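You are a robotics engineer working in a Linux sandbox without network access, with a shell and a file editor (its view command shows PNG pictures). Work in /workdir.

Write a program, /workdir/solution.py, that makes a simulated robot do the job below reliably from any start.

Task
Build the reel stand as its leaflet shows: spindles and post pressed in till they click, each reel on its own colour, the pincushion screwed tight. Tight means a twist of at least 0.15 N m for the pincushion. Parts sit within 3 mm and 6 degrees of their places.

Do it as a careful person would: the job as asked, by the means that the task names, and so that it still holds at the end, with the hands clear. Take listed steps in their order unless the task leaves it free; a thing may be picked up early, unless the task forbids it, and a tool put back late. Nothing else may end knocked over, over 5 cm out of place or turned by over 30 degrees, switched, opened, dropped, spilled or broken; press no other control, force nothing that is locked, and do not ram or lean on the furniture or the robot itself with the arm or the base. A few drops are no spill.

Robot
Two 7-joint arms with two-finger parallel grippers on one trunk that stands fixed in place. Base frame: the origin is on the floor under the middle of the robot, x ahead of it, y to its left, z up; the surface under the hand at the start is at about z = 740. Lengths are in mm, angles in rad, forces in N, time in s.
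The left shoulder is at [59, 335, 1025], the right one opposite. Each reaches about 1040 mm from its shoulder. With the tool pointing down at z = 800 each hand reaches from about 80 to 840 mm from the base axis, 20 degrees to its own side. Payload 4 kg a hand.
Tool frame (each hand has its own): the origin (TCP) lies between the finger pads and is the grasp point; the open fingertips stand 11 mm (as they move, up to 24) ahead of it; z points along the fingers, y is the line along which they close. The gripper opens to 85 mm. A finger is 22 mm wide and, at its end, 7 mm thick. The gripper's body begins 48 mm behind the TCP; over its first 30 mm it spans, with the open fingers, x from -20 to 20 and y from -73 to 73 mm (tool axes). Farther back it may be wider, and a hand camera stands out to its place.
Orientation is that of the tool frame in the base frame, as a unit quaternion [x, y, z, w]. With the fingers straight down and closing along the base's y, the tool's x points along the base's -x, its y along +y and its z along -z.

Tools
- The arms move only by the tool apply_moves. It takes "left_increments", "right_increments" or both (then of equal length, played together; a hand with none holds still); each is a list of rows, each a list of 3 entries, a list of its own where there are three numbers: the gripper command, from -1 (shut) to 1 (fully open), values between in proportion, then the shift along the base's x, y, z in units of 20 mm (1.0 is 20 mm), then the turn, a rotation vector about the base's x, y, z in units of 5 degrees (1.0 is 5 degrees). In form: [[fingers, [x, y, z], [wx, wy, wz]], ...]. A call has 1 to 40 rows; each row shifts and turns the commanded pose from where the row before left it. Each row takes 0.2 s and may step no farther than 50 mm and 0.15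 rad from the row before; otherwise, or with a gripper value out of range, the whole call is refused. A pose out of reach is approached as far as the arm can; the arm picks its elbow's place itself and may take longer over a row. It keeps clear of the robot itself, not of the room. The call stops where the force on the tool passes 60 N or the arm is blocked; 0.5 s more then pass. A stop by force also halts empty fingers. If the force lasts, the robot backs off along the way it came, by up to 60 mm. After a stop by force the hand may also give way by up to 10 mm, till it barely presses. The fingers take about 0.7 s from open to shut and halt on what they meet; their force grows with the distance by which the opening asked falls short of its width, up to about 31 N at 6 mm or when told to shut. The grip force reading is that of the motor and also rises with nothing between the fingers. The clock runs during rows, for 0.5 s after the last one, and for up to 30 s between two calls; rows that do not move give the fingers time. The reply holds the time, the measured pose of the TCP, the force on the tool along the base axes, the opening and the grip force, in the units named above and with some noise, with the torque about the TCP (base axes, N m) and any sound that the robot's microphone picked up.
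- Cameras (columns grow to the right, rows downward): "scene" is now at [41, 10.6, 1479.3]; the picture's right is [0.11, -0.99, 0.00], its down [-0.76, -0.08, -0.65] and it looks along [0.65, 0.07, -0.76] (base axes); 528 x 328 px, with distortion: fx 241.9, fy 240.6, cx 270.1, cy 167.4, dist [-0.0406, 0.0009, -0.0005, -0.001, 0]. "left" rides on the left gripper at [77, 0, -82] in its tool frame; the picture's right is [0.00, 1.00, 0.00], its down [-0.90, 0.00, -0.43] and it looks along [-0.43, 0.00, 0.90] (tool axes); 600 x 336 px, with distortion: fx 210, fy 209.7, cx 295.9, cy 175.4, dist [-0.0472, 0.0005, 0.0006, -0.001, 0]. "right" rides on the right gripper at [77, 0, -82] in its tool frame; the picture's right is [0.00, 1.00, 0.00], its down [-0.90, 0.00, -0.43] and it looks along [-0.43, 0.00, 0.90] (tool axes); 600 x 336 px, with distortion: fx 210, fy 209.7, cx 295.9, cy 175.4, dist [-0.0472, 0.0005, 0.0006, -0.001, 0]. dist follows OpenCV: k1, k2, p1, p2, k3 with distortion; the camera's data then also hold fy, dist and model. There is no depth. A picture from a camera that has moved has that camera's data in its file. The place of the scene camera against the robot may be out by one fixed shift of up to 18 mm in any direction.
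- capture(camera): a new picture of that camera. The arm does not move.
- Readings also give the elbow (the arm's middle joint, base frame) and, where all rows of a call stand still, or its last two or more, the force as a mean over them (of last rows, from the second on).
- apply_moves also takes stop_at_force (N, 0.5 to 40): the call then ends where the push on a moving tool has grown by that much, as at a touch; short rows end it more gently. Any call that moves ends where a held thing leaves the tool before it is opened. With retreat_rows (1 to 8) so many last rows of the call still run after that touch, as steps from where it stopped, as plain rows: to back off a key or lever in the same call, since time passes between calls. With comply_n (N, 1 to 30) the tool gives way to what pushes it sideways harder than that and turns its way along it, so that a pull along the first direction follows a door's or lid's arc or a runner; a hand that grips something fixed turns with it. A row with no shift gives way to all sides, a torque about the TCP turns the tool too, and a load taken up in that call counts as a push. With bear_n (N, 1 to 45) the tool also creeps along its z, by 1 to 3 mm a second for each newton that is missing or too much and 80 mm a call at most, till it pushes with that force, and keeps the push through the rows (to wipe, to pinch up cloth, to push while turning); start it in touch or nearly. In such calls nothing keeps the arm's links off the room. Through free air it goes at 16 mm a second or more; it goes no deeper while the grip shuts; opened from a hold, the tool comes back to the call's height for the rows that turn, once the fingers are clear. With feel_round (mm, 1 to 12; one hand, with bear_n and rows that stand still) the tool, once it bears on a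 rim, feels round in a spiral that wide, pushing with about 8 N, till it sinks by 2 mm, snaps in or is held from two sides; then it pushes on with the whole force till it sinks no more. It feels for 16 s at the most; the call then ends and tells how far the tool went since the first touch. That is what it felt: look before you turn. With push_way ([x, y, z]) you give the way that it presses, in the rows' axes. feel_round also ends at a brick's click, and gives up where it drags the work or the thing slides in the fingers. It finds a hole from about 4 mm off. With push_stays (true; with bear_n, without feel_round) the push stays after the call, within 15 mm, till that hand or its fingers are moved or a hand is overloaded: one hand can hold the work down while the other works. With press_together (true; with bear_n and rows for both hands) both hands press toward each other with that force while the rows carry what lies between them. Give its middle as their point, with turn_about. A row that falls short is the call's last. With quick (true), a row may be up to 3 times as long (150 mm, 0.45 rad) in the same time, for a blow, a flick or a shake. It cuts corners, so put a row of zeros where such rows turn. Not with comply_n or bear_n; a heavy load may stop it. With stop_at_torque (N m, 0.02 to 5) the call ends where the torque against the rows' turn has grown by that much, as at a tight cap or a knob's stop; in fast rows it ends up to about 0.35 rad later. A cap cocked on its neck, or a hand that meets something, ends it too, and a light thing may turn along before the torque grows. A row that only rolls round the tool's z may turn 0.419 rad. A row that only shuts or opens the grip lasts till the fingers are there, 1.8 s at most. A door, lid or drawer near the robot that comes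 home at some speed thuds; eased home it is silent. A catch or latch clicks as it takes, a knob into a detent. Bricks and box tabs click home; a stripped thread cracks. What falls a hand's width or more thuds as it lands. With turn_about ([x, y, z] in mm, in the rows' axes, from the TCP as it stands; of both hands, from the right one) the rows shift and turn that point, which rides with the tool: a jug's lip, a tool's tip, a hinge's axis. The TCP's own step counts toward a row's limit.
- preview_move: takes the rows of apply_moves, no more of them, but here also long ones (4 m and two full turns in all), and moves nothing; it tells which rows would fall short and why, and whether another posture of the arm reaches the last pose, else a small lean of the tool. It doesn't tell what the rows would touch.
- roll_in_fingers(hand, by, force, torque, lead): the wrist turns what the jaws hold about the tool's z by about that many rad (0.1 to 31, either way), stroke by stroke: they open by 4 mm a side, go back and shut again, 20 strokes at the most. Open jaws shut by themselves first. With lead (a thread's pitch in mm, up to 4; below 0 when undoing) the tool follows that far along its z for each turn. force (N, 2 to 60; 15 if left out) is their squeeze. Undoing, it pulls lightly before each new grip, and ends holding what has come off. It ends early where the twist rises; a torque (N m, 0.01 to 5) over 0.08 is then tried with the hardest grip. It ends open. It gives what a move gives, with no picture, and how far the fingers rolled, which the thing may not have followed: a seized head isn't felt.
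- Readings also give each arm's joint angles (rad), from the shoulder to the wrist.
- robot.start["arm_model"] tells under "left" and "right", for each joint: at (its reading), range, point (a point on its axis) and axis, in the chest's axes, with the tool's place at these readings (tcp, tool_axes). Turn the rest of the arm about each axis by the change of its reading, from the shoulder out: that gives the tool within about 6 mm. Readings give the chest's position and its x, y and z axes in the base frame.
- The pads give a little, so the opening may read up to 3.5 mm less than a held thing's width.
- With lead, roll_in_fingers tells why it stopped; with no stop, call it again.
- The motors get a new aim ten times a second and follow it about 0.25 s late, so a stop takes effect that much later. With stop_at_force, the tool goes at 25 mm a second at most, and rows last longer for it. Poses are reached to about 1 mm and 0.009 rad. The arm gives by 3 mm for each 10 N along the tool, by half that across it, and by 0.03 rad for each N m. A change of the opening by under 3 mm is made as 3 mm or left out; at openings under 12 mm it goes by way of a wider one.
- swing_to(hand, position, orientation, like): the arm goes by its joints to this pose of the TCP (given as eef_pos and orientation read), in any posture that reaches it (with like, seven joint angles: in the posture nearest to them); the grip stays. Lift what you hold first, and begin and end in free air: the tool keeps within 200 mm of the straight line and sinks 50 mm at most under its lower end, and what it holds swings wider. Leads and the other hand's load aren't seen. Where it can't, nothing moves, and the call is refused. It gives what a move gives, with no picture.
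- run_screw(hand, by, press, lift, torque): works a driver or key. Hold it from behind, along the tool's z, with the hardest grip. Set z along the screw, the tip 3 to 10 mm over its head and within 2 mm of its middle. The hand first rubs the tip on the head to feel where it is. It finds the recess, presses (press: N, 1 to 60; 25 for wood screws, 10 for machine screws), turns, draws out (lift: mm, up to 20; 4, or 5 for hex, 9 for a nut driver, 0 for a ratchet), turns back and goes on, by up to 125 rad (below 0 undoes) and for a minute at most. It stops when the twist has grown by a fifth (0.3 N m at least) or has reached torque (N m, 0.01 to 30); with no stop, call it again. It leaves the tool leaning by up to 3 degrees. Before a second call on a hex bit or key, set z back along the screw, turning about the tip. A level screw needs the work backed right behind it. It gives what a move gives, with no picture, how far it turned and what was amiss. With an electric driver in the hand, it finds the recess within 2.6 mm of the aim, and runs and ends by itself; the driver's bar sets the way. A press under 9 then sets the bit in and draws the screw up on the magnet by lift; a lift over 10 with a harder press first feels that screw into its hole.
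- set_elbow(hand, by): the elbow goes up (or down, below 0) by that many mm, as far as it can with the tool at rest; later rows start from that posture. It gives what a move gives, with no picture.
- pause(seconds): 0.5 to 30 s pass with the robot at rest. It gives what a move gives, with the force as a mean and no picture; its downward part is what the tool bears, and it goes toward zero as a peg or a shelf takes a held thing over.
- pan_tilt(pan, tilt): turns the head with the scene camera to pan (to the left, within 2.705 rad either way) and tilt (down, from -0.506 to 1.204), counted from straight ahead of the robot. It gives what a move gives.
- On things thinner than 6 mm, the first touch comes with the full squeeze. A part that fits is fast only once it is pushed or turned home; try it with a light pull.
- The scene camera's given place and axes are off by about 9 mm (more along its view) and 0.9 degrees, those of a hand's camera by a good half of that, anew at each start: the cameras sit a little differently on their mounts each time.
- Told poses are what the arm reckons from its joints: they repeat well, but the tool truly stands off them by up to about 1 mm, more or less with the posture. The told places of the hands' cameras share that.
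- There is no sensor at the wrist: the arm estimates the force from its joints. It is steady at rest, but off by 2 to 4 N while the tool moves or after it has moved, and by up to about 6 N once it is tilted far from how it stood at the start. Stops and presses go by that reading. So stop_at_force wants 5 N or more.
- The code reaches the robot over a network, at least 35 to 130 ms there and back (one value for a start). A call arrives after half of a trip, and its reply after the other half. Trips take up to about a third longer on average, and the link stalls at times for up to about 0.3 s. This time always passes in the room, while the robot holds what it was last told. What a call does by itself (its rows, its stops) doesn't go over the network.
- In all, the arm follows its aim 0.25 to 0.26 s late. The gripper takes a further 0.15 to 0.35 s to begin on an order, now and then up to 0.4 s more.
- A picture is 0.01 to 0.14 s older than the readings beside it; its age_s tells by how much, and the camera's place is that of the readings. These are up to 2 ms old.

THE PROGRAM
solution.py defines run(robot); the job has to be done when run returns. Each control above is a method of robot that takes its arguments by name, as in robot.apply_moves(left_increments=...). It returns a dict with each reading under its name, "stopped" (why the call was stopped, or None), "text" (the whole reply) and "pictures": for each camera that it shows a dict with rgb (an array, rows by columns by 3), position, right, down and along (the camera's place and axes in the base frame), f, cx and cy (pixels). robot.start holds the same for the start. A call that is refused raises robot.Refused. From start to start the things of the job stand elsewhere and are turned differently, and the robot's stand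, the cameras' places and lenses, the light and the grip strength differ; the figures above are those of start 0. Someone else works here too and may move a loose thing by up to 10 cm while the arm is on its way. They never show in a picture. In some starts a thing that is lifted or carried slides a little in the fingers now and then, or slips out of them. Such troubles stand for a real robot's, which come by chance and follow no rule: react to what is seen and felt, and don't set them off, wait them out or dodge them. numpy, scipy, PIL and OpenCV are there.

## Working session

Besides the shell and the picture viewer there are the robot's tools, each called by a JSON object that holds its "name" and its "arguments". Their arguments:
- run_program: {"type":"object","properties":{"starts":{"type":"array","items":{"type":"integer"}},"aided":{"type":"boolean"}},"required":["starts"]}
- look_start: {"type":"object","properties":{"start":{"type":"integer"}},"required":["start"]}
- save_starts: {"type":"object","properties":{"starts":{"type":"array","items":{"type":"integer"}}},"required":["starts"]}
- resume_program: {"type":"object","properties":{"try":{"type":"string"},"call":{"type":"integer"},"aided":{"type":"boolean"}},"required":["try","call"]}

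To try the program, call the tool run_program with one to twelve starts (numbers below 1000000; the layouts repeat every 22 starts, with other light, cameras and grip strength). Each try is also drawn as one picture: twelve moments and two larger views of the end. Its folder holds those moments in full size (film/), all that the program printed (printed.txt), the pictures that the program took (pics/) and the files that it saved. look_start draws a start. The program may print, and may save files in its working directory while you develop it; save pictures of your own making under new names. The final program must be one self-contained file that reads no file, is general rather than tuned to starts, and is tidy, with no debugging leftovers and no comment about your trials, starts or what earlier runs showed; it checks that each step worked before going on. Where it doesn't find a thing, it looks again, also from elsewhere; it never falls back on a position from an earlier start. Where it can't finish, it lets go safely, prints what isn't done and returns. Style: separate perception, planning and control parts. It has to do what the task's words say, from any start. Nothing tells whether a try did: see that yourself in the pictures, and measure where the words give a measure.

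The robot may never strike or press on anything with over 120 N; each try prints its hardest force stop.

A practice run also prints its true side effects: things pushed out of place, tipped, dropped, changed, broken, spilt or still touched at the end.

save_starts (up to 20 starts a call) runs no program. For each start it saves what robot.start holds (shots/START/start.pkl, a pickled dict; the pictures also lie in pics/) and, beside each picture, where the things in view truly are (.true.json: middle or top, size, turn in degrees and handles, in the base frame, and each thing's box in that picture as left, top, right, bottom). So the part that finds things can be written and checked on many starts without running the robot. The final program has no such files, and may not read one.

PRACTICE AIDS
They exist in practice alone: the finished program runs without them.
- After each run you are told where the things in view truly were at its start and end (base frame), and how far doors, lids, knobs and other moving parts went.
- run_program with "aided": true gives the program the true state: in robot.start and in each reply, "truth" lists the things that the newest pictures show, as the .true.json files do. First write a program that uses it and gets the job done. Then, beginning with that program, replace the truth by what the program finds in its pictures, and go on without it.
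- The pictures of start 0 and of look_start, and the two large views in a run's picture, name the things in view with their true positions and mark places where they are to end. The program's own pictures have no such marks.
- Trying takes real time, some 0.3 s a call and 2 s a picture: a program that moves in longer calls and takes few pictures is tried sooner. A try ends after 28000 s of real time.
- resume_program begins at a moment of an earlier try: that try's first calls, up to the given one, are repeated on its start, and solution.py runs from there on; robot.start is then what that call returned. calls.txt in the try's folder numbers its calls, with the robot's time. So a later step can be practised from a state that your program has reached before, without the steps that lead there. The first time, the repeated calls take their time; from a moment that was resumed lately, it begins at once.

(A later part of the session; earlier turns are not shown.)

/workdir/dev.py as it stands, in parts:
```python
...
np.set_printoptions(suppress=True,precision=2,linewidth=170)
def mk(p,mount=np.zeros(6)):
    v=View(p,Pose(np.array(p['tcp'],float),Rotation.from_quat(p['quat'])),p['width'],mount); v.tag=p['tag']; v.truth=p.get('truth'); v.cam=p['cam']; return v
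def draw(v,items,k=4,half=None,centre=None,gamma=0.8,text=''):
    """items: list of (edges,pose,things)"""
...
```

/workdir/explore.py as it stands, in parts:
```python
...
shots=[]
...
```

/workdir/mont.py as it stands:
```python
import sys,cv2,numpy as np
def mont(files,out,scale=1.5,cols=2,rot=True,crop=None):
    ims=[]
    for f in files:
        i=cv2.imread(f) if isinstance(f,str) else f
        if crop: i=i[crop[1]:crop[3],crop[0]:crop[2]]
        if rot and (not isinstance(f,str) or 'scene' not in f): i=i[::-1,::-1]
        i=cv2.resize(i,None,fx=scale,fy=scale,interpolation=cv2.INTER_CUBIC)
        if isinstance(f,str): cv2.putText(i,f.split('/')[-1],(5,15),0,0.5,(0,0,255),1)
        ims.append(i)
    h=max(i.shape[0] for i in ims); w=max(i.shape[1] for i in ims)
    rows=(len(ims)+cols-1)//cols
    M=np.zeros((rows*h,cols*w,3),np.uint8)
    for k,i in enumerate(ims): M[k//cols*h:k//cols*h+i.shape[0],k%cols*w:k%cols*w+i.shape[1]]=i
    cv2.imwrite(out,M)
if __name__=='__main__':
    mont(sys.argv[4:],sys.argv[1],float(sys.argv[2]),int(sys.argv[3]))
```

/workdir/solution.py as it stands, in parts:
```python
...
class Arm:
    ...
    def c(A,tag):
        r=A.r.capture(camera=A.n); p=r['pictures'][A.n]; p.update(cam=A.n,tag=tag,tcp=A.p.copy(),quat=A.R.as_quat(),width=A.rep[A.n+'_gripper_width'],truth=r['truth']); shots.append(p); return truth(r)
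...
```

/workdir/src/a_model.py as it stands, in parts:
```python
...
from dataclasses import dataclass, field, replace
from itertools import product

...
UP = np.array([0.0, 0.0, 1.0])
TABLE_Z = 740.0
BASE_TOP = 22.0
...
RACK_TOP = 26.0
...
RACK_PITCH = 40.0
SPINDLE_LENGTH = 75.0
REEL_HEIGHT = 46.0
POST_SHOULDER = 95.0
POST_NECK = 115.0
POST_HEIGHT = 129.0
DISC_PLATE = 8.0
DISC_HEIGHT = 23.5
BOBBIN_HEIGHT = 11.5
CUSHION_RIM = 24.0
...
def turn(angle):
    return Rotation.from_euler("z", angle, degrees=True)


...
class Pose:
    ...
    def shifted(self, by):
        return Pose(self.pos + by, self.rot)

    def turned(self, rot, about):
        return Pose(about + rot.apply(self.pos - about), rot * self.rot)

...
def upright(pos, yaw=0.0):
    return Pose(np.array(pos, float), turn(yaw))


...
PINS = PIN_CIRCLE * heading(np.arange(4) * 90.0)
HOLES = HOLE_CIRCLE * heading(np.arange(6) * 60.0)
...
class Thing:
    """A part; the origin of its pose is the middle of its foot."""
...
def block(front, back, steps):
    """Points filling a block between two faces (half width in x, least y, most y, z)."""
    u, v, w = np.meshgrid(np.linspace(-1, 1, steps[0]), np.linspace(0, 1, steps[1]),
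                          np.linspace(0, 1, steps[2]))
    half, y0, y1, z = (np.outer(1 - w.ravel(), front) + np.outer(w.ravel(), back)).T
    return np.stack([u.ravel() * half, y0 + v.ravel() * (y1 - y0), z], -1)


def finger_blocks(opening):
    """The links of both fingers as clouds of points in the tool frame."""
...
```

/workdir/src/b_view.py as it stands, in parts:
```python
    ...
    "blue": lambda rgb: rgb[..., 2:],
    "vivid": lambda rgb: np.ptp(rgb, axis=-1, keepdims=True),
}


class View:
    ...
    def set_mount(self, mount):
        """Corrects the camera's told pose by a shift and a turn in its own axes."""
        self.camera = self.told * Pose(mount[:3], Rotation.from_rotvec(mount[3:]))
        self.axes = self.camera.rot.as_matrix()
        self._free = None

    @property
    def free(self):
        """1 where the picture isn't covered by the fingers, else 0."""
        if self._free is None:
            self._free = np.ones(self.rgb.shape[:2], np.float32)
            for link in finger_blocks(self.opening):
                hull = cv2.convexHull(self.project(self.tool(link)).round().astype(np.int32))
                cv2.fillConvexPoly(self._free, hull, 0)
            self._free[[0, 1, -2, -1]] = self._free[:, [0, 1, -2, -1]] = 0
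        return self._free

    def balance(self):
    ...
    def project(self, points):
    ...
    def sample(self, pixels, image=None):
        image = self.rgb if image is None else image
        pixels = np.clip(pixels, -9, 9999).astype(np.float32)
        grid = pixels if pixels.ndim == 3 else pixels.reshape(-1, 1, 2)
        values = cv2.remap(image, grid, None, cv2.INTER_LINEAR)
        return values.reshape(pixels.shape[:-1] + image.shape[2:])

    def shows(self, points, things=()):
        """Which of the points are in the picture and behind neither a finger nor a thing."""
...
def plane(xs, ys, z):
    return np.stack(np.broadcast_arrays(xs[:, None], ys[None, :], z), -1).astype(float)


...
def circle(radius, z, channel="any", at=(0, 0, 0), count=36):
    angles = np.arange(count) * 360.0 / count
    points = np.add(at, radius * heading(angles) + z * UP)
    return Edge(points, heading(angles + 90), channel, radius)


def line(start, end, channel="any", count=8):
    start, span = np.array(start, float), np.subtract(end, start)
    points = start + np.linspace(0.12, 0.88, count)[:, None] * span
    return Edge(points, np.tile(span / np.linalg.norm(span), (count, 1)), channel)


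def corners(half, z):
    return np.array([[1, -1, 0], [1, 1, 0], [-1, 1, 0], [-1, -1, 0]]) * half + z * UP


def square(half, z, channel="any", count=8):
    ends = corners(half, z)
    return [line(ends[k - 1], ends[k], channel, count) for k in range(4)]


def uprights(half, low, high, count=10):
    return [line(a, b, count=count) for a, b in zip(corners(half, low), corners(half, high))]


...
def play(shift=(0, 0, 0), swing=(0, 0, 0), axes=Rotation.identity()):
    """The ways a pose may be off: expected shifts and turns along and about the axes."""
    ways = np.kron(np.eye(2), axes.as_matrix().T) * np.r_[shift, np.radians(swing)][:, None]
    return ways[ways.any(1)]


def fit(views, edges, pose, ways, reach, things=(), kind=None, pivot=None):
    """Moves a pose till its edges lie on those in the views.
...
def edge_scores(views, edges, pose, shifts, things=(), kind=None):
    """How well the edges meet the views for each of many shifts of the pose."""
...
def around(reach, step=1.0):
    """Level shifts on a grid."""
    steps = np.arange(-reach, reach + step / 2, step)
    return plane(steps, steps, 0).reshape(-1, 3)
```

View /workdir/v/a.png

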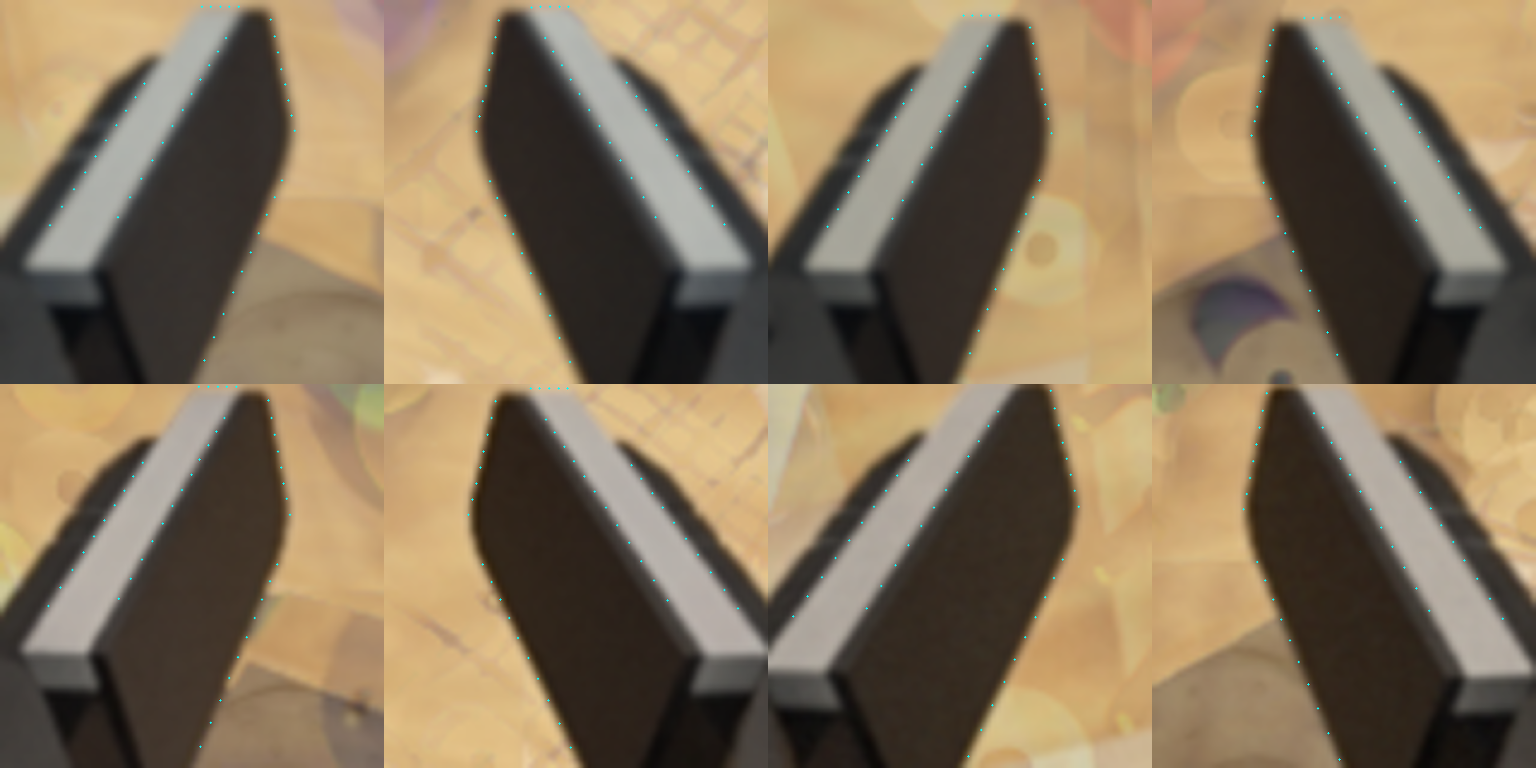

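```bash
cd /workdir && cat > src/c_find.py <<'E'
# ======================================================================================
# Perception: the base and the cameras' mounts
# ======================================================================================

RING = [circle(21.3, BASE_TOP, "vivid", count=32)]


class Chart:
    """A level grid over the table on which views are laid out and compared."""

    def __init__(self, step):
        self.step = step
        self.xs, self.ys = np.arange(440, 900, step), np.arange(-640, 640, step)

    def lay(self, view, height, image):
        """An image as it falls on a level above the table, and where it is valid."""
        pixels = view.project(plane(self.xs, self.ys, TABLE_Z + height))
        return view.sample(pixels, image), view.sample(pixels, view.free)

    def ring_mean(self, values, valid, inner, outer):
        """The mean over a ring round each cell, and the share of the ring that is valid."""
        steps = np.arange(-np.ceil(outer / self.step), np.ceil(outer / self.step) + 1)
        radius = np.hypot(*np.meshgrid(steps, steps)) * self.step
        kernel = ((radius >= inner) & (radius <= outer)).astype(np.float32)
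        share, total = (cv2.filter2D(a, -1, kernel / kernel.sum(), borderType=cv2.BORDER_CONSTANT)
                        for a in (valid, values * valid))
        return total / np.maximum(share, 0.05), share

    def standing_out(self, views, height, measure, inside, outside, cap):
        """By how much a measure of colour is higher in one ring than in another, over all views."""
        total = weight = 0
        for view in views:
            laid = self.lay(view, height, measure(view.rgb))
            (first, share), (second, rest) = (self.ring_mean(*laid, *r) for r in (inside, outside))
            away = np.hypot(self.xs[:, None] - view.camera.pos[0], self.ys - view.camera.pos[1])
            trust = (share > 0.75) * (rest > 0.4) / (1 + (away / 250) ** 4)
            total, weight = total + trust * np.clip(first - second, -cap, cap) / cap, weight + trust
        return total / (weight + 0.05)

    def peaks(self, score, least, apart):
        """Places and scores of the highest cells, the best first."""
        score, found = score.copy(), []
        while score.max() > least and len(found) < 24:
            i, j = np.unravel_index(score.argmax(), score.shape)
            found.append((np.array([self.xs[i], self.ys[j], TABLE_Z]), float(score[i, j])))
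            score[np.hypot(self.xs[:, None] - self.xs[i], self.ys - self.ys[j]) < apart] = -np.inf
        return found

    def pattern(self, score, points, yaws, least):
        """The pose at which a set of points collects the highest mean score, or None."""
        pose = None
        for yaw in yaws:
            steps = (turn(yaw).apply(points)[:, :2] / self.step).round().astype(int)
            mean = np.mean([np.roll(score, -step, (0, 1)) for step in steps], 0)
            for place, least in self.peaks(mean, least, np.inf):
                pose = upright(place, yaw)
        return pose


def vividness(rgb):
    return np.ptp(rgb, axis=-1)


def spot_base(views):
    """A rough pose of the base by its six vivid rings, or None."""
    chart = Chart(3.0)
    rings = chart.standing_out(views, BASE_TOP, vividness, (8, 18), (24, 29), 0.2)
    return chart.pattern(rings, HOLES, range(0, 60, 3), 0.42)


def ring_pixels(view, base):
    """The middles of the rings that the view shows whole, by their number."""
    found = {}
    for k, place in enumerate(base(HOLES)):
        if view.shows(place + RING[0].points).mean() > 0.8:
            pose, met = fit([view], RING, upright(place), play((9, 9, 9)), 12)
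            if met > 0.75:
                found[k] = view.project(pose(BASE_TOP * UP))
    return found


def finger_edges():
    """The outlines of the open fingers' pads and grey strips, in the tool frame."""
    lines = [((11, 43.75, 6), (11, 43.75, -25), "light", 12),
             ((11, 49, -25), (11, 49, -2), "light", 10),
             ((11, 49, 8), (11, 43.75, 8), "blue", 5),
             ((9, 42.35, 10.1), (-7, 42.35, 10.1), "dark", 8),
             ((-10.55, 42.35, 4), (-10.55, 42.35, -22), "dark", 10)]
    mirror = np.array([1, -1, 1])
    return [line(a, b, channel, count) for a, b, channel, count in lines] \
        + [line(b * mirror, a * mirror, channel, count) for a, b, channel, count in lines]


def finger_pixels(views):
    """Where the open pads lie in the picture, as pairs of a tool point and its pixel."""
    view = copy(views[0])
    view.rgb = np.median([each.rgb for each in views], 0)
    view.free = np.ones_like(view.free)
    shifts = view.tool.rot.apply(around(6, 0.5)[:, [2, 0, 1]])
    start = view.tool.shifted(shifts[edge_scores([view], finger_edges(), view.tool, shifts).argmax()])
    pose, met = fit([view], finger_edges(), start, play((3, 3, 3), (0, 0, 0.3), view.tool.rot), 2.5)
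    pads = np.array([[5.0, 44, -8], [5.0, -44, -8]])
    return list(zip(pads, view.project(pose(pads)))) if met > 0.7 else []


def calibrate(views, base):
    """Sets the mount of a camera's views by the base's rings and by its own fingers.

    Gives the mount, the base's pose and the remaining error in pixels.
    """
    rings = [(view, ring_pixels(view, base)) for view in views]
    rings = [(view, found) for view, found in rings if len(found) >= 3]
    if len(rings) < 3:
        return np.zeros(6), base, np.inf

    def misses(x, fingers):
        for view in views:
            view.set_mount(x[:6])
        middles = upright(x[6:9], x[9])(HOLES + BASE_TOP * UP)
        slack = x[10:].reshape(-1, 3)
        seen = [view.project(middles[k] + off) - pixel
                for (view, found), off in zip(rings, slack) for k, pixel in found.items()]
        seen += [views[0].project(views[0].tool(point)) - pixel for point, pixel in fingers]
        return np.r_[np.ravel(seen) / 0.15, x[:3] / 6, x[3:6] / 0.015, slack.ravel() / 0.7,
                     (x[8] - TABLE_Z) / 3]

    x = np.r_[np.zeros(6), base.pos, base.yaw, np.zeros(3 * len(rings))]
    x = least_squares(misses, x, x_scale="jac", args=([],)).x
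    x = least_squares(misses, x, x_scale="jac", loss="soft_l1", f_scale=3,
                      args=(finger_pixels(views),)).x
    error = 0.15 * np.median(abs(misses(x, [])[:2 * sum(len(found) for _, found in rings)]))
    return x[:6], upright(x[6:9], x[9]), error


E
python - <<'E'
s=open('/workdir/src/b_view.py').read()
s=s.replace('''        self._free = None

    @property
    def free(self):
        """1 where the picture isn't covered by the fingers, else 0."""
        if self._free is None:
            self._free = np.ones(self.rgb.shape[:2], np.float32)
            for link in finger_blocks(self.opening):
                hull = cv2.convexHull(self.project(self.tool(link)).round().astype(np.int32))
                cv2.fillConvexPoly(self._free, hull, 0)
            self._free[[0, 1, -2, -1]] = self._free[:, [0, 1, -2, -1]] = 0
        return self._free
''','''        self.__dict__.pop("free", None)

    @cached_property
    def free(self):
        """1 where the picture isn't covered by the hand, else 0."""
        free = np.pad(np.ones(np.subtract(self.rgb.shape[:2], 4), np.float32), 2)
        for link in finger_blocks(self.opening) + [block((0, -40, 40, -60), (35, -40, 40, -66), (3, 9, 2))]:
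            hull = cv2.convexHull(self.project(self.tool(link)).round().astype(np.int32))
            cv2.fillConvexPoly(free, hull, 0)
        return free
''')
open('/workdir/src/b_view.py','w').write(s)
s=open('/workdir/src/a_model.py').read()
s=s.replace("from itertools","from functools import cached_property\nfrom itertools")
open('/workdir/src/a_model.py','w').write(s)
E
cat > t2.py <<'E'
exec(open('dev.py').read())
M={}
for st in range(1,7):
    S=pickle.load(open(f'runs/012_start{st}/shots.pkl','rb'))
    for cam in ('right','left'):
        V=[mk(p) for p in S if p['cam']==cam and p['tag'] in('s1','s2','s3','cal')]
        t=time.time()
        b=spot_base(V[:3]); tb=[x for x in V[0].truth+V[3].truth if 'base' in x['name']][0]
        m,b1,e=calibrate(V,b); M[st,cam]=m
        print(st,cam,m[:3],np.degrees(m[3:]),b1.pos-[*tb['centre'][:2],740],'%.2f'%e,'%.1fs'%(time.time()-t))
S=pickle.load(open('runs/005_start0/shots3.pkl','rb'))
print([(i,s['cam'],s['tag']) for i,s in enumerate(S)], S[0].keys())
for cam in ('right','left'):
    V=[mk({'width':85,**p}) for p in S if p['cam']==cam]
    V=[v for v in V if spot_base([v])]
    m,b1,e=calibrate(V,spot_base(V)); M[0,cam]=m; print(cam,len(V),m[:3],np.degrees(m[3:]),b1.pos,b1.yaw,e,np.load(f'cal0_{cam}.npy'))
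pickle.dump(M,open('mounts.pkl','wb'))
E
python t2.py
```

```text
1 right [-1.35  0.35  2.86] [ 0.31 -0.15  0.2 ] [-0.76  1.17 -0.36] 0.03 0.7s
1 left [-0.2  -1.31 -1.78] [-0.24 -0.03  0.15] [-0.36  0.03 -0.48] 0.03 0.7s
2 right [-2.21  3.18  4.75] [ 0.21 -0.24 -0.29] [-0.8   1.89 -0.1 ] 0.04 0.7s
2 left [3.68 1.4  8.47] [ 0.48 -0.15  0.25] [-0.55  1.8   0.33] 0.05 0.7s
3 right [ 2.73 -0.94 -4.66] [0.04 0.37 0.06] [-0.12  0.35  0.47] 0.02 0.6s
3 left [ 2.52  7.2  -5.65] [ 0.3  -0.45 -0.06] [-0.96  0.61  0.84] 0.03 0.7s
4 right [ 0.91 -0.17  2.27] [-0.38 -0.37  0.13] [-0.53 -0.18 -0.09] 0.03 0.6s
4 left [1.73 0.09 4.14] [-0.49 -0.11 -0.32] [-0.73 -0.2  -0.6 ] 0.03 0.7s
5 right [-7.82 -0.86  1.02] [ 0.44 -0.04 -0.7 ] [-0.33  0.41 -0.53] 0.05 0.7s
5 left [-1.3   2.63  2.69] [-0.12  0.43 -0.43] [0.58 0.02 0.57] 0.03 0.6s
6 right [-4.24  6.06  2.84] [ 0.63  0.31 -0.14] [ 0.05 -0.44 -0.66] 0.04 0.6s
6 left [ 2.46 -4.95 -1.22] [0.23 0.13 0.56] [ 0.45  0.57 -0.63] 0.04 0.6sTraceback (most recent call last):
  File "/workdir/t2.py", line 12, in <module>
    print([(i,s['cam'],s['tag']) for i,s in enumerate(S)], S[0].keys())
                       ~^^^^^^^
KeyError: 'tag'
```

```bash
cd /workdir && python - <<'E'
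s=open('dev.py').read()
s=s.replace("def mk(p,mount=np.zeros(6)):","def mk(p,mount=np.zeros(6)):\n    p={'tag':'','width':85,**p}")
open('dev.py','w').write(s)
s=open('t2.py').read()
s=s.replace("print([(i,s['cam'],s['tag']) for i,s in enumerate(S)], S[0].keys())","print(S[0].keys())")
open('t2.py','w').write(s)
E
python t2.py | tail -3
cat > t4.py <<'E'
exec(open('dev.py').read())
M=pickle.load(open('mounts.pkl','rb'))
def views(st): return [mk(p,M[st,p['cam']]) for p in pickle.load(open(f'runs/012_start{st}/shots.pkl','rb')) if p['tag'] in('s1','s2','s3','cal')]
E
cat > t5.py <<'E'
exec(open('t4.py').read())
ims=[]
for st in (2,4,6):
    V=views(st); ch=Chart(1.5)
    for v in (V[1],V[7]): ims.append((255*np.clip(v.rgb,0,1)[:,:,::-1]).astype(np.uint8))
    ims.append((255*np.clip(V[2].rgb,0,1)[:,:,::-1]).astype(np.uint8))
mont(ims,'v/a.png',1,3,rot=False)
E
python t5.py
```

```text
dict_keys(['position', 'right', 'down', 'along', 'f', 'cx', 'cy', 'fy', 'dist', 'model', 'age_s', 'rgb', 'cam', 'tcp', 'quat'])
right 10 [ 5.73  3.03 -2.12] [ 0.06 -0.04 -0.47] [713.49   3.25 739.77] 22.7829993615993 0.0378146536978079 [ 4.92  2.63 -3.79 -0.   -0.   -0.01]
left 7 [ 2.31 -0.58 -2.16] [0.25 0.54 0.07] [714.63   3.18 740.22] 22.8847520998123 0.06632723554071163 [ 3.54 -1.12 -0.67  0.01  0.01  0.01]
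```

View /workdir/v/a.png

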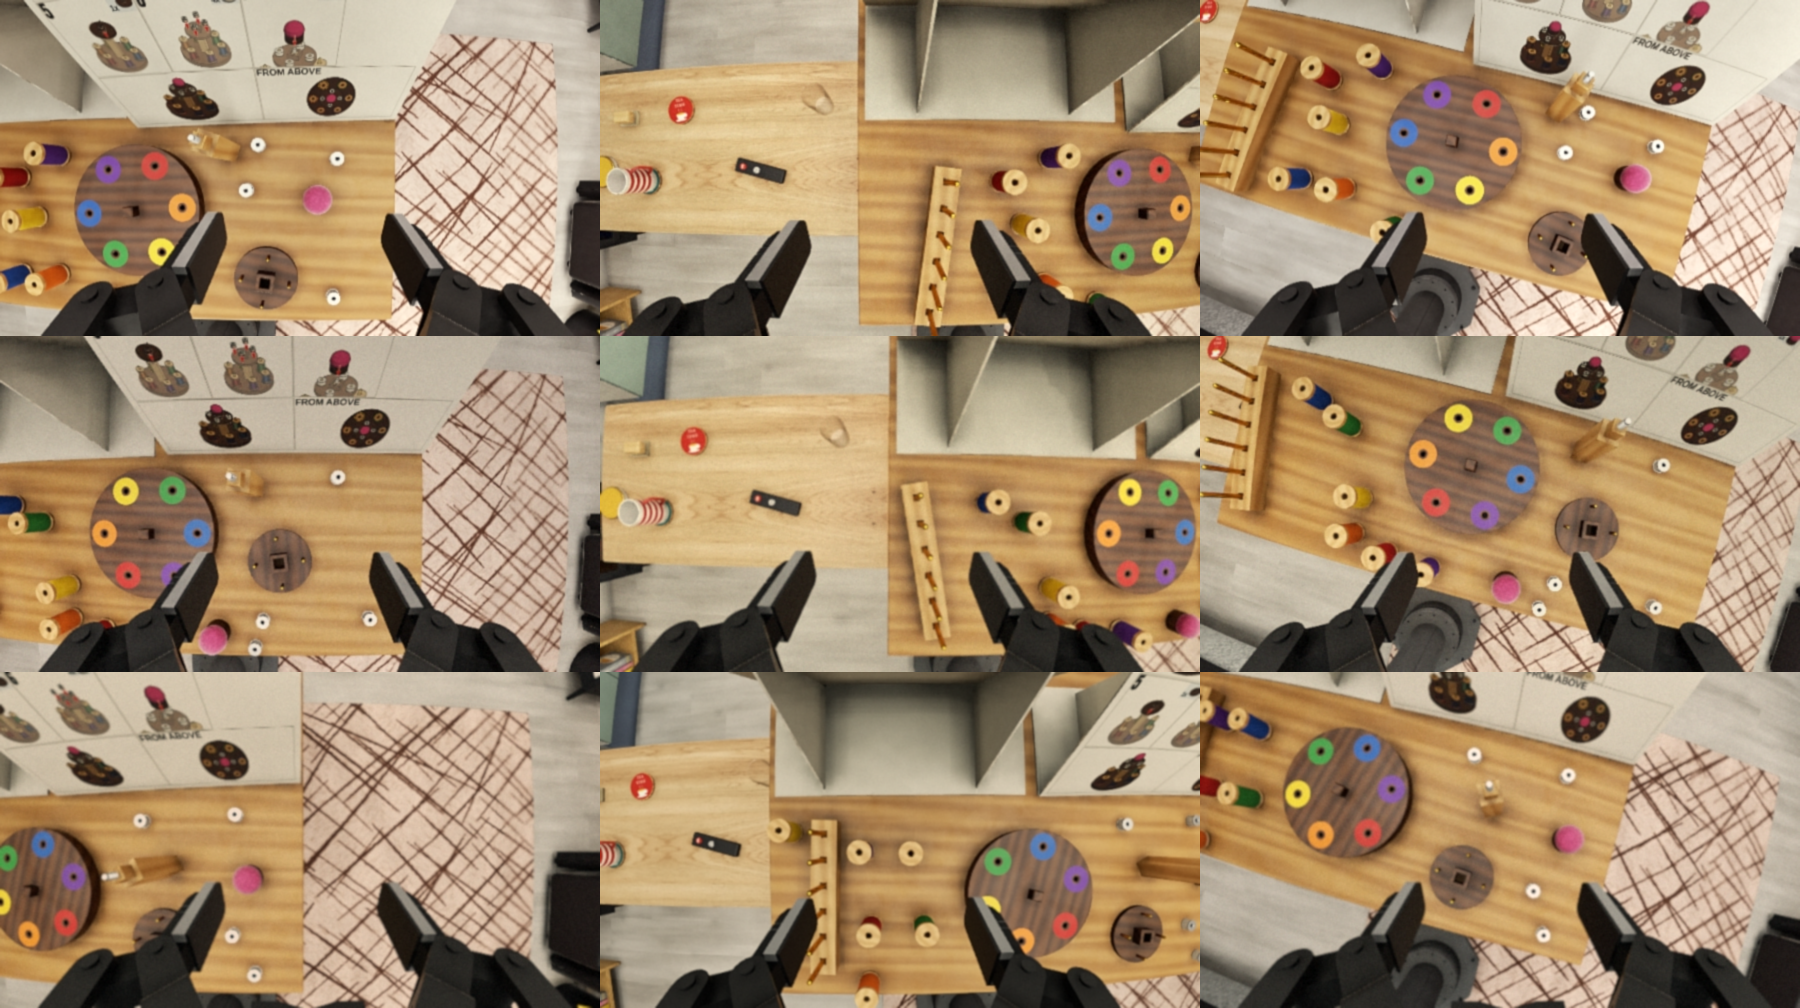

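```bash
cd /workdir && cat > src/d_parts.py <<'E'
# ======================================================================================
# Perception: the loose parts
# ======================================================================================

RACK_HOLES = np.outer(np.arange(6) - 2.5, [RACK_PITCH, 0, 0])
RACK_RIM = corners(1, RACK_TOP) * [120, 18, 1]
OUTLINES = {
    "base": [circle(21.3, BASE_TOP, "vivid", hole, 24) for hole in HOLES]
            + [circle(105, BASE_TOP, "dull", count=90)],
    "rack": [line(RACK_RIM[k - 1], RACK_RIM[k], "blue", 30 if k % 2 == 0 else 8) for k in range(4)],
    "spindle": [circle(2.7, SPINDLE_LENGTH - 2, "light", count=20)],
    "reel": [circle(18, REEL_HEIGHT), circle(5, REEL_HEIGHT, "dark", count=24)],
    "post": square(14, POST_SHOULDER) + square(8, POST_NECK, count=5) + square(14, 0)
            + uprights(14, 0, POST_SHOULDER) + uprights(8, POST_SHOULDER, POST_NECK, 3)
            + [circle(4, POST_HEIGHT, count=12)],
    "disc": [circle(52, DISC_PLATE, count=48)] + square(8.5, DISC_HEIGHT, "dark", 5)
            + [circle(1.8, DISC_HEIGHT - 1, "light", pin, 10) for pin in PINS],
    "bobbin": [circle(10.5, BOBBIN_HEIGHT), circle(3.2, BOBBIN_HEIGHT, "dark", count=18)],
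    "cushion": [circle(22, CUSHION_RIM + 2, "pink")],
}
SYMMETRY = {"base": 60, "rack": 180, "post": 90, "disc": 90}


def lightness(rgb):
    return rgb.mean(-1)


def blueness(rgb):
    return rgb[..., 2].copy()


def greyness(rgb):
    return rgb.min(-1) / (rgb.max(-1) + 0.05)


def pinkness(rgb):
    return np.minimum(rgb[..., 0] - rgb[..., 1], 2 * (rgb[..., 2] - rgb[..., 1]))


def nearest_views(views, point, count, things=()):
    """The views that show a point from closest by."""
    good = [view for view in views if view.shows(point + around(5, 5), things).mean() > 0.7]
    return sorted(good, key=lambda view: np.linalg.norm(view.camera.pos - point))[:count]


def settle(views, thing, reach, things=(), any_yaw=False):
    """The thing fitted to the views where it stands, and the share of its outline that was met."""
    edges, pose, period = OUTLINES[thing.kind], thing.pose, SYMMETRY.get(thing.kind)
    others = [other for other in things if other is not thing]
    shifts, best = around(reach, 1.0 if reach < 7 else 1.5), -np.inf
    for angle in np.arange(0, period, 5.0) if period and any_yaw else [0.0]:
        tried = thing.pose.turned(turn(angle), thing.pose.pos)
        scores = edge_scores(views, edges, tried, shifts, others, thing.kind)
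        if scores.max() > best:
            best, pose = scores.max(), tried.shifted(shifts[scores.argmax()])
    ways = play((3, 3, 0), (0, 0, 4 if period else 0))
    pose, met = fit(views, edges, pose, ways, 2.5, others, thing.kind)
    return replace(thing, pose=pose), met


def spot(views, kind):
    """Places on the table that look like a thing of that kind, the likeliest first."""
    chart = Chart(2.0)
    stands_out = partial(chart.standing_out, views)
    if kind == "reel":
        score = np.minimum(stands_out(REEL_HEIGHT, lightness, (7, 16), (0, 3.5), 0.3),
                           2 * stands_out(REEL_HEIGHT, blueness, (8, 16), (20, 26), 0.1))
    elif kind == "bobbin":
        score = np.minimum(stands_out(BOBBIN_HEIGHT, greyness, (4, 9), (14, 20), 0.3),
                           stands_out(BOBBIN_HEIGHT, lightness, (5, 9), (0, 2), 0.15))
    elif kind == "disc":
        score = np.minimum(stands_out(DISC_PLATE, vividness, (57, 66), (20, 48), 0.25),
                           stands_out(DISC_HEIGHT, lightness, (20, 48), (0, 7), 0.1))
    elif kind == "cushion":
        score = stands_out(CUSHION_RIM + 4, pinkness, (0, 18), (26, 34), 0.45)
    else:
        score = np.mean([stands_out(z, blueness, (22, 30), (0, 10), 0.1) for z in (20, 50, 80)], 0)
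        score = np.minimum(score + 0.25, stands_out(POST_HEIGHT - 4, greyness, (0, 3), (7, 13), 0.2))
    return chart.peaks(score, 0.2, 20)


E
sed -i 's/^from functools import cached_property/from functools import cached_property, partial/' src/a_model.py
python - <<'E'
s=open('/workdir/src/b_view.py').read()
s=s.replace('''    "vivid": lambda rgb: np.ptp(rgb, axis=-1, keepdims=True),
''','''    "vivid": lambda rgb: np.ptp(rgb, axis=-1, keepdims=True),
    "dull": lambda rgb: -np.ptp(rgb, axis=-1, keepdims=True),
    "pink": lambda rgb: (rgb[..., :1] + rgb[..., 2:]) / 2 - rgb[..., 1:2],
''')
open('/workdir/src/b_view.py','w').write(s)
E
cat > t5.py <<'E'
exec(open('t4.py').read())
for st in range(1,7):
    V=views(st); T={}
    for v in V:
        for t in v.truth: T[t['name'],tuple(t['centre'])]=t
    print('start',st)
    for kind in ('reel','bobbin','disc','cushion','post'):
        t=time.time(); c=spot(V,kind); out=[]
        for p,s in c[:9]:
            th=Thing(kind,upright(p)); vs=nearest_views(V,p+th.height*UP,3)
            th,met=settle(vs,th,4,any_yaw=True)
            tr=[x for x in T.values() if x['name'].endswith(kind)]
            d=min([np.linalg.norm(th.pose.pos[:2]-x['centre'][:2]) for x in tr],default=-1)
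            out.append('%.2f/%.2f:%s'%(s,met,'%.1f'%d if 0<=d<5 else '(%d,%d,%d)'%(*th.pose.pos[:2],th.pose.yaw)))
        print('  ',kind,' '.join(out),'%.1fs'%(time.time()-t))
E
python t5.py
```

```text
start 1
   reel 0.99/0.87:1.1 0.99/0.92:0.6 0.99/0.95:0.8 0.99/0.73:0.6 0.99/0.91:0.3 0.98/0.90:0.3 0.83/0.32:(516,-375,0) 0.75/0.32:(752,-628,0) 0.75/0.29:(519,-403,0) 1.1s
   bobbin 0.97/0.73:0.8 0.96/0.88:1.6 0.95/0.96:0.9 0.95/0.99:1.3 0.43/0.17:(699,-79,0) 0.31/0.32:(660,-443,0) 0.30/0.37:(863,-443,0) 0.29/0.16:(515,37,0) 0.28/0.27:(510,-98,0) 1.0s
   disc 0.87/0.88:1.3 0.53/0.19:(613,-263,26) 0.51/0.18:(595,-289,25) 0.51/0.18:(619,-305,22) 0.49/0.20:(625,-266,51) 0.43/0.10:(479,146,78) 0.43/0.20:(638,-281,24) 0.43/0.07:(703,11,70) 0.38/0.16:(485,-7,49) 3.4s
   cushion 0.99/0.72:2.7 0.99/0.63:0.9 0.75/0.17:(589,202,0) 0.71/0.78:(632,-37,0) 0.69/0.07:(738,71,0) 0.67/0.16:(783,0,0) 0.66/0.12:(770,-315,0) 0.56/0.07:(723,43,0) 0.52/0.12:(747,0,0) 0.7s
   post 0.72/0.68:1.4 0.59/0.23:(582,-412,54) 0.55/0.22:(596,300,7) 0.54/0.15:(555,342,21) 0.53/0.17:(556,-389,27) 0.52/0.23:(872,-320,55) 0.52/0.19:(570,266,13) 0.52/0.16:(598,249,37) 0.52/0.17:(563,390,51) 2.9s
start 2
   reel 0.99/0.73:0.9 0.99/0.66:1.9 0.99/0.68:1.7 0.99/0.74:2.4 0.99/0.66:1.3 0.98/0.73:3.0 0.95/0.29:(512,-393,0) 0.87/0.40:(518,-454,0) 0.85/0.44:(649,-549,0) 0.8s
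   bobbin 0.99/0.80:1.1 0.98/0.97:1.4 0.98/0.99:1.6 0.72/0.67:1.2 0.48/0.20:(696,10,0) 0.35/0.32:(511,305,0) 0.34/0.37:(560,-490,0) 0.33/0.21:(511,152,0) 0.31/0.29:(513,-241,0) 0.8s
   disc 0.80/0.83:1.1 0.47/0.16:(610,-286,49) 0.47/0.17:(594,-299,25) 0.44/0.15:(593,-253,29) 0.43/0.13:(611,-264,35) 0.40/0.18:(482,-141,5) 0.38/0.11:(704,-85,9) 0.38/0.15:(483,262,51) 0.37/0.21:(481,-67,86) 3.1s
   cushion 0.99/0.67:(723,-355,0) 0.98/0.46:(723,-358,0) 0.79/0.62:(767,-27,0) 0.68/0.11:(667,-147,0) 0.67/0.17:(617,-77,0) 0.56/0.07:(780,66,0) 0.54/0.11:(681,-115,0) 0.49/0.15:(653,-74,0) 0.47/0.09:(605,-88,0) 0.6s
   post 0.74/0.27:(606,294,28) 0.72/0.60:(798,-217,70) 0.71/0.31:(568,248,41) 0.66/0.26:(698,486,74) 0.62/0.29:(555,-372,53) 0.61/0.14:(590,377,60) 0.61/0.10:(564,352,43) 0.61/0.34:(855,-358,10) 0.61/0.30:(576,298,28) 2.5s
start 3
   reel 0.99/0.92:0.7 0.99/0.79:1.2 0.99/0.74:0.4 0.99/1.00:1.4 0.99/0.92:0.8 0.98/0.84:1.1 0.91/0.39:(515,-379,0) 0.81/0.29:(500,329,0) 0.78/0.36:(516,-407,0) 0.8s
   bobbin 0.98/0.98:0.3 0.97/0.88:1.1 0.96/0.83:1.0 0.66/0.98:1.2 0.37/0.15:(709,-81,0) 0.29/0.31:(514,-27,0) 0.28/0.48:(633,-442,0) 0.28/0.36:(509,-60,0) 0.27/0.23:(864,89,0) 0.8s
   disc 0.81/0.81:0.7 0.49/0.24:(602,-266,78) 0.49/0.22:(608,-230,57) 0.43/0.23:(591,-254,79) 0.43/0.16:(626,-264,64) 0.43/0.13:(619,-238,49) 0.40/0.09:(492,132,59) 0.40/0.10:(487,242,74) 0.38/0.11:(710,12,74) 3.1s
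   cushion 0.99/0.90:1.3 0.81/0.76:1.3 0.75/0.60:(640,-42,0) 0.63/0.11:(744,74,0) 0.61/0.20:(790,2,0) 0.50/0.12:(728,44,0) 0.48/0.16:(754,1,0) 0.45/0.03:(510,-17,0) 0.45/0.07:(782,-339,0) 0.6s
   post 0.85/0.72:0.4 0.66/0.16:(623,412,45) 0.61/0.26:(552,336,38) 0.61/0.21:(585,-414,53) 0.60/0.25:(564,-417,45) 0.58/0.30:(645,237,3) 0.53/0.14:(558,388,46) 0.52/0.16:(592,411,37) 0.52/0.22:(831,-317,25) 2.7s
start 4
   reel 0.99/0.83:0.3 0.99/0.87:0.5 0.99/0.88:0.8 0.99/0.84:0.4 0.98/0.75:0.5 0.98/0.89:0.7 0.86/0.38:(517,-407,0) 0.79/0.32:(519,-436,0) 0.78/0.29:(494,-409,0) 0.8s
   bobbin 0.99/0.98:1.1 0.97/0.98:0.4 0.96/0.95:1.4 0.93/0.97:0.6 0.38/0.17:(728,-175,0) 0.35/0.69:(514,-479,0) 0.30/0.27:(516,-94,0) 0.28/0.27:(515,-112,0) 0.28/0.17:(862,-12,0) 0.8s
   disc 0.80/0.78:0.5 0.47/0.12:(484,135,44) 0.46/0.21:(687,-320,35) 0.45/0.13:(697,-282,45) 0.44/0.19:(666,-301,75) 0.43/0.19:(676,-280,70) 0.42/0.12:(483,149,8) 0.41/0.18:(701,-306,64) 0.40/0.10:(730,-87,69) 3.3s
   cushion 0.99/0.84:(561,-196,0) 0.78/0.63:(660,-136,0) 0.64/0.11:(767,-24,0) 0.62/0.12:(561,-77,0) 0.61/0.20:(812,-97,0) 0.59/0.05:(570,-184,0) 0.52/0.11:(751,-53,0) 0.48/0.17:(776,-97,0) 0.44/0.18:(551,-199,0) 0.6s
   post 0.82/0.57:(799,-260,86) 0.72/0.29:(826,-408,12) 0.72/0.22:(562,326,7) 0.68/0.27:(570,-291,60) 0.64/0.15:(797,-375,32) 0.63/0.28:(872,-410,50) 0.62/0.19:(832,-383,60) 0.62/0.30:(556,-349,54) 0.59/0.20:(553,-399,33) 3.2s
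start 5
   reel 0.99/0.75:1.5 0.99/0.68:0.7 0.99/0.87:1.2 0.99/0.91:0.7 0.98/0.84:0.7 0.97/0.98:0.9 0.89/0.38:(516,-375,0) 0.87/0.43:(594,350,0) 0.85/0.54:(531,-449,0) 0.9s
   bobbin 0.99/0.91:0.5 0.98/0.91:0.4 0.98/0.96:1.1 0.98/0.91:0.4 0.37/0.42:(756,-446,0) 0.32/0.43:(512,-66,0) 0.32/0.38:(506,-312,0) 0.31/0.16:(729,-65,0) 0.31/0.35:(513,-113,0) 0.9s
   disc 0.72/0.72:1.0 0.46/0.10:(482,138,11) 0.44/0.18:(662,-173,14) 0.42/0.12:(645,-218,41) 0.40/0.13:(674,-216,30) 0.40/0.19:(648,-189,39) 0.39/0.14:(679,-188,21) 0.39/0.25:(487,-137,0) 0.36/0.12:(482,152,0) 3.6s
   cushion 0.99/0.84:(774,-324,0) 0.96/0.79:(775,-326,0) 0.82/0.60:(656,-32,0) 0.64/0.18:(803,24,0) 0.64/0.10:(752,91,0) 0.56/0.11:(718,234,0) 0.51/0.09:(738,59,0) 0.48/0.08:(786,-327,0) 0.48/0.13:(768,19,0) 0.6s
   post 0.83/0.20:(584,-408,56) 0.78/0.24:(564,-409,33) 0.74/0.67:(792,-153,56) 0.73/0.22:(555,341,51) 0.72/0.26:(557,-359,55) 0.65/0.26:(557,-296,71) 0.64/0.15:(562,378,21) 0.63/0.25:(587,411,36) 0.59/0.45:(877,-477,2) 2.7s
start 6
   reel 0.99/0.79:0.4 0.99/0.89:0.7 0.99/0.88:0.6 0.98/0.73:0.9 0.98/0.70:0.9 0.97/0.79:0.7 0.73/0.44:(526,-421,0) 0.72/0.45:(558,-581,0) 0.70/0.28:(583,-576,0) 0.9s
   bobbin 0.99/0.78:1.8 0.98/0.98:0.8 0.97/0.98:0.5 0.96/0.94:1.0 0.47/0.16:(769,89,0) 0.35/0.52:(512,-61,0) 0.31/0.39:(511,-43,0) 0.29/0.37:(512,1,0) 0.28/0.21:(796,105,0) 0.9s
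   disc 0.84/0.82:0.8 0.53/0.16:(484,83,9) 0.48/0.17:(611,-125,24) 0.48/0.14:(611,-81,34) 0.47/0.20:(626,-104,24) 0.44/0.09:(588,-120,38) 0.44/0.16:(588,-99,53) 0.41/0.26:(479,-140,69) 0.39/0.18:(480,159,85) 3.7s
   cushion 0.99/0.87:(712,-253,0) 0.87/0.19:(711,-258,0) 0.76/0.49:(713,35,0) 0.65/0.10:(629,163,0) 0.60/0.19:(710,191,0) 0.50/0.08:(723,-255,0) 0.48/0.16:(702,155,0) 0.47/0.07:(758,364,0) 0.47/0.08:(652,142,0) 0.6s
   post 0.97/0.57:(729,-122,26) 0.79/0.21:(595,-226,78) 0.67/0.19:(641,403,59) 0.65/0.20:(788,439,42) 0.64/0.30:(574,366,82) 0.61/0.33:(600,417,57) 0.59/0.18:(623,474,47) 0.58/0.16:(565,380,18) 0.58/0.18:(626,-260,66) 3.3s
```

```bash
cd /workdir && cat > t6.py <<'E'
exec(open('t4.py').read())
seen={}
for st in range(1,7):
    for p in pickle.load(open(f'runs/012_start{st}/shots.pkl','rb')):
        for t in p['truth']:
            n=t['name'] if 'reel' not in t['name'] or 'base' in t['name'] else 'reel'
            if (st,n) not in seen and (st==1 or n not in('reel','bobbin','spindle','reel stand base','bobbin disc')): print(st,t)
            seen[st,n]=1
M=pickle.load(open('mounts.pkl','rb'))
S=pickle.load(open('runs/008_start0/shots.pkl','rb')); V=[mk(p,M[0,'right']) for p in S]
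ims=[]
def show(i,th,k=4,reach=5,**kw):
    t,met=settle([V[j] for j in i],th,reach,**kw); print(th.kind,i,t.pose.pos,'%.1f %.2f'%(t.pose.yaw,met))
    for j in i: ims.append(draw(V[j],[(OUTLINES[t.kind],t.pose,[t])],k=k,half=220//k,text=f'{j} {met:.2f}'))
show([0],Thing('post',upright([775,-187,740])),6,any_yaw=True); show([1],Thing('post',upright([775,-187,740])),3,any_yaw=True); show([5],Thing('post',upright([714,3,762])),6,any_yaw=True)
show([6],Thing('disc',upright([666,-214,740])),3,any_yaw=True); show([7],Thing('disc',upright([666,-214,740])),2,any_yaw=True); show([17],Thing('disc',upright([714,3,857])),3,any_yaw=True)
show([13],Thing('bobbin',upright([673,-348,740])),8); show([14],Thing('bobbin',upright([673,-348,740])),8); show([18],Thing('cushion',upright([741,-343,740])),5); show([19],Thing('cushion',upright([741,-343,740])),4)
show([12],Thing('disc',upright([714,3,857])),3,any_yaw=True);show([5],Thing('base',upright([714,3,740],23)),2)
mont(ims,'v/a.png',1,4,rot=False)
E
python t6.py
```

```text
1 {'name': 'reel stand base', 'centre': [700.0, 0.0, 758.0], 'size': [210.0, 210.0, 37.0], 'yaw': -90.0, 'tilt': 0, 'foot_top_z': [740.0, 777.0]}
1 {'name': 'red cotton reel', 'centre': [659.0, 289.0, 763.0], 'size': [36.0, 36.0, 46.0], 'yaw': 42.0, 'tilt': 0, 'foot_top_z': [740.0, 786.0]}
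1 {'name': 'bobbin disc', 'centre': [618.0, -287.0, 752.0], 'size': [104.0, 104.0, 24.0], 'yaw': 83.0, 'tilt': 0, 'foot_top_z': [740.0, 763.0]}
1 {'name': 'bobbin', 'centre': [692.0, -382.0, 746.0], 'size': [21.0, 21.0, 12.0], 'yaw': 41.0, 'tilt': 0, 'foot_top_z': [740.0, 751.0]}
1 {'name': 'spindle', 'centre': [595.0, 391.0, 783.0], 'size': [8.0, 8.0, 75.0], 'yaw': -88.0, 'tilt': 0, 'foot_top_z': [746.0, 821.0]}
1 {'name': 'centre post', 'centre': [808.0, -142.0, 804.0], 'size': [28.0, 28.0, 129.0], 'yaw': -123.0, 'tilt': 0, 'foot_top_z': [740.0, 869.0]}
1 {'name': 'pincushion', 'centre': [764.0, -316.0, 760.0], 'size': [45.0, 45.0, 41.0], 'yaw': -58.0, 'tilt': 0, 'foot_top_z': [740.0, 781.0]}
3 {'name': 'centre post', 'centre': [702.0, -241.0, 804.0], 'size': [28.0, 28.0, 129.0], 'yaw': -115.0, 'tilt': 0, 'foot_top_z': [740.0, 869.0]}
3 {'name': 'pincushion', 'centre': [794.0, -333.0, 760.0], 'size': [45.0, 45.0, 41.0], 'yaw': -110.0, 'tilt': 0, 'foot_top_z': [740.0, 781.0]}
3 {'name': 'spindle block', 'centre': [690.0, 348.0, 753.0], 'size': [40.0, 244.0, 26.0], 'yaw': -92.0, 'tilt': 0, 'foot_top_z': [740.0, 766.0]}
post [0] [ 775.53 -188.01  740.  ] 0.8 0.59
post [1] [ 775.94 -188.32  740.  ] -0.1 0.55
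post [5] [713.5   4.1 762. ] 83.6 0.85
disc [6] [ 665.91 -212.4   740.  ] 32.1 0.99
disc [7] [ 665.93 -212.69  740.  ] 31.8 0.82
disc [17] [713.92   4.   857.  ] 82.6 0.70
bobbin [13] [ 672.76 -347.08  740.  ] 0.0 0.93
bobbin [14] [ 673.05 -347.87  740.  ] 0.0 0.91
cushion [18] [ 741.31 -343.35  740.  ] 0.0 0.96
cushion [19] [ 741.02 -343.32  740.  ] 0.0 0.68
disc [12] [712.93   3.75 857.  ] 82.9 0.72
base [5] [714.05   4.44 740.  ] 22.9 0.88
```

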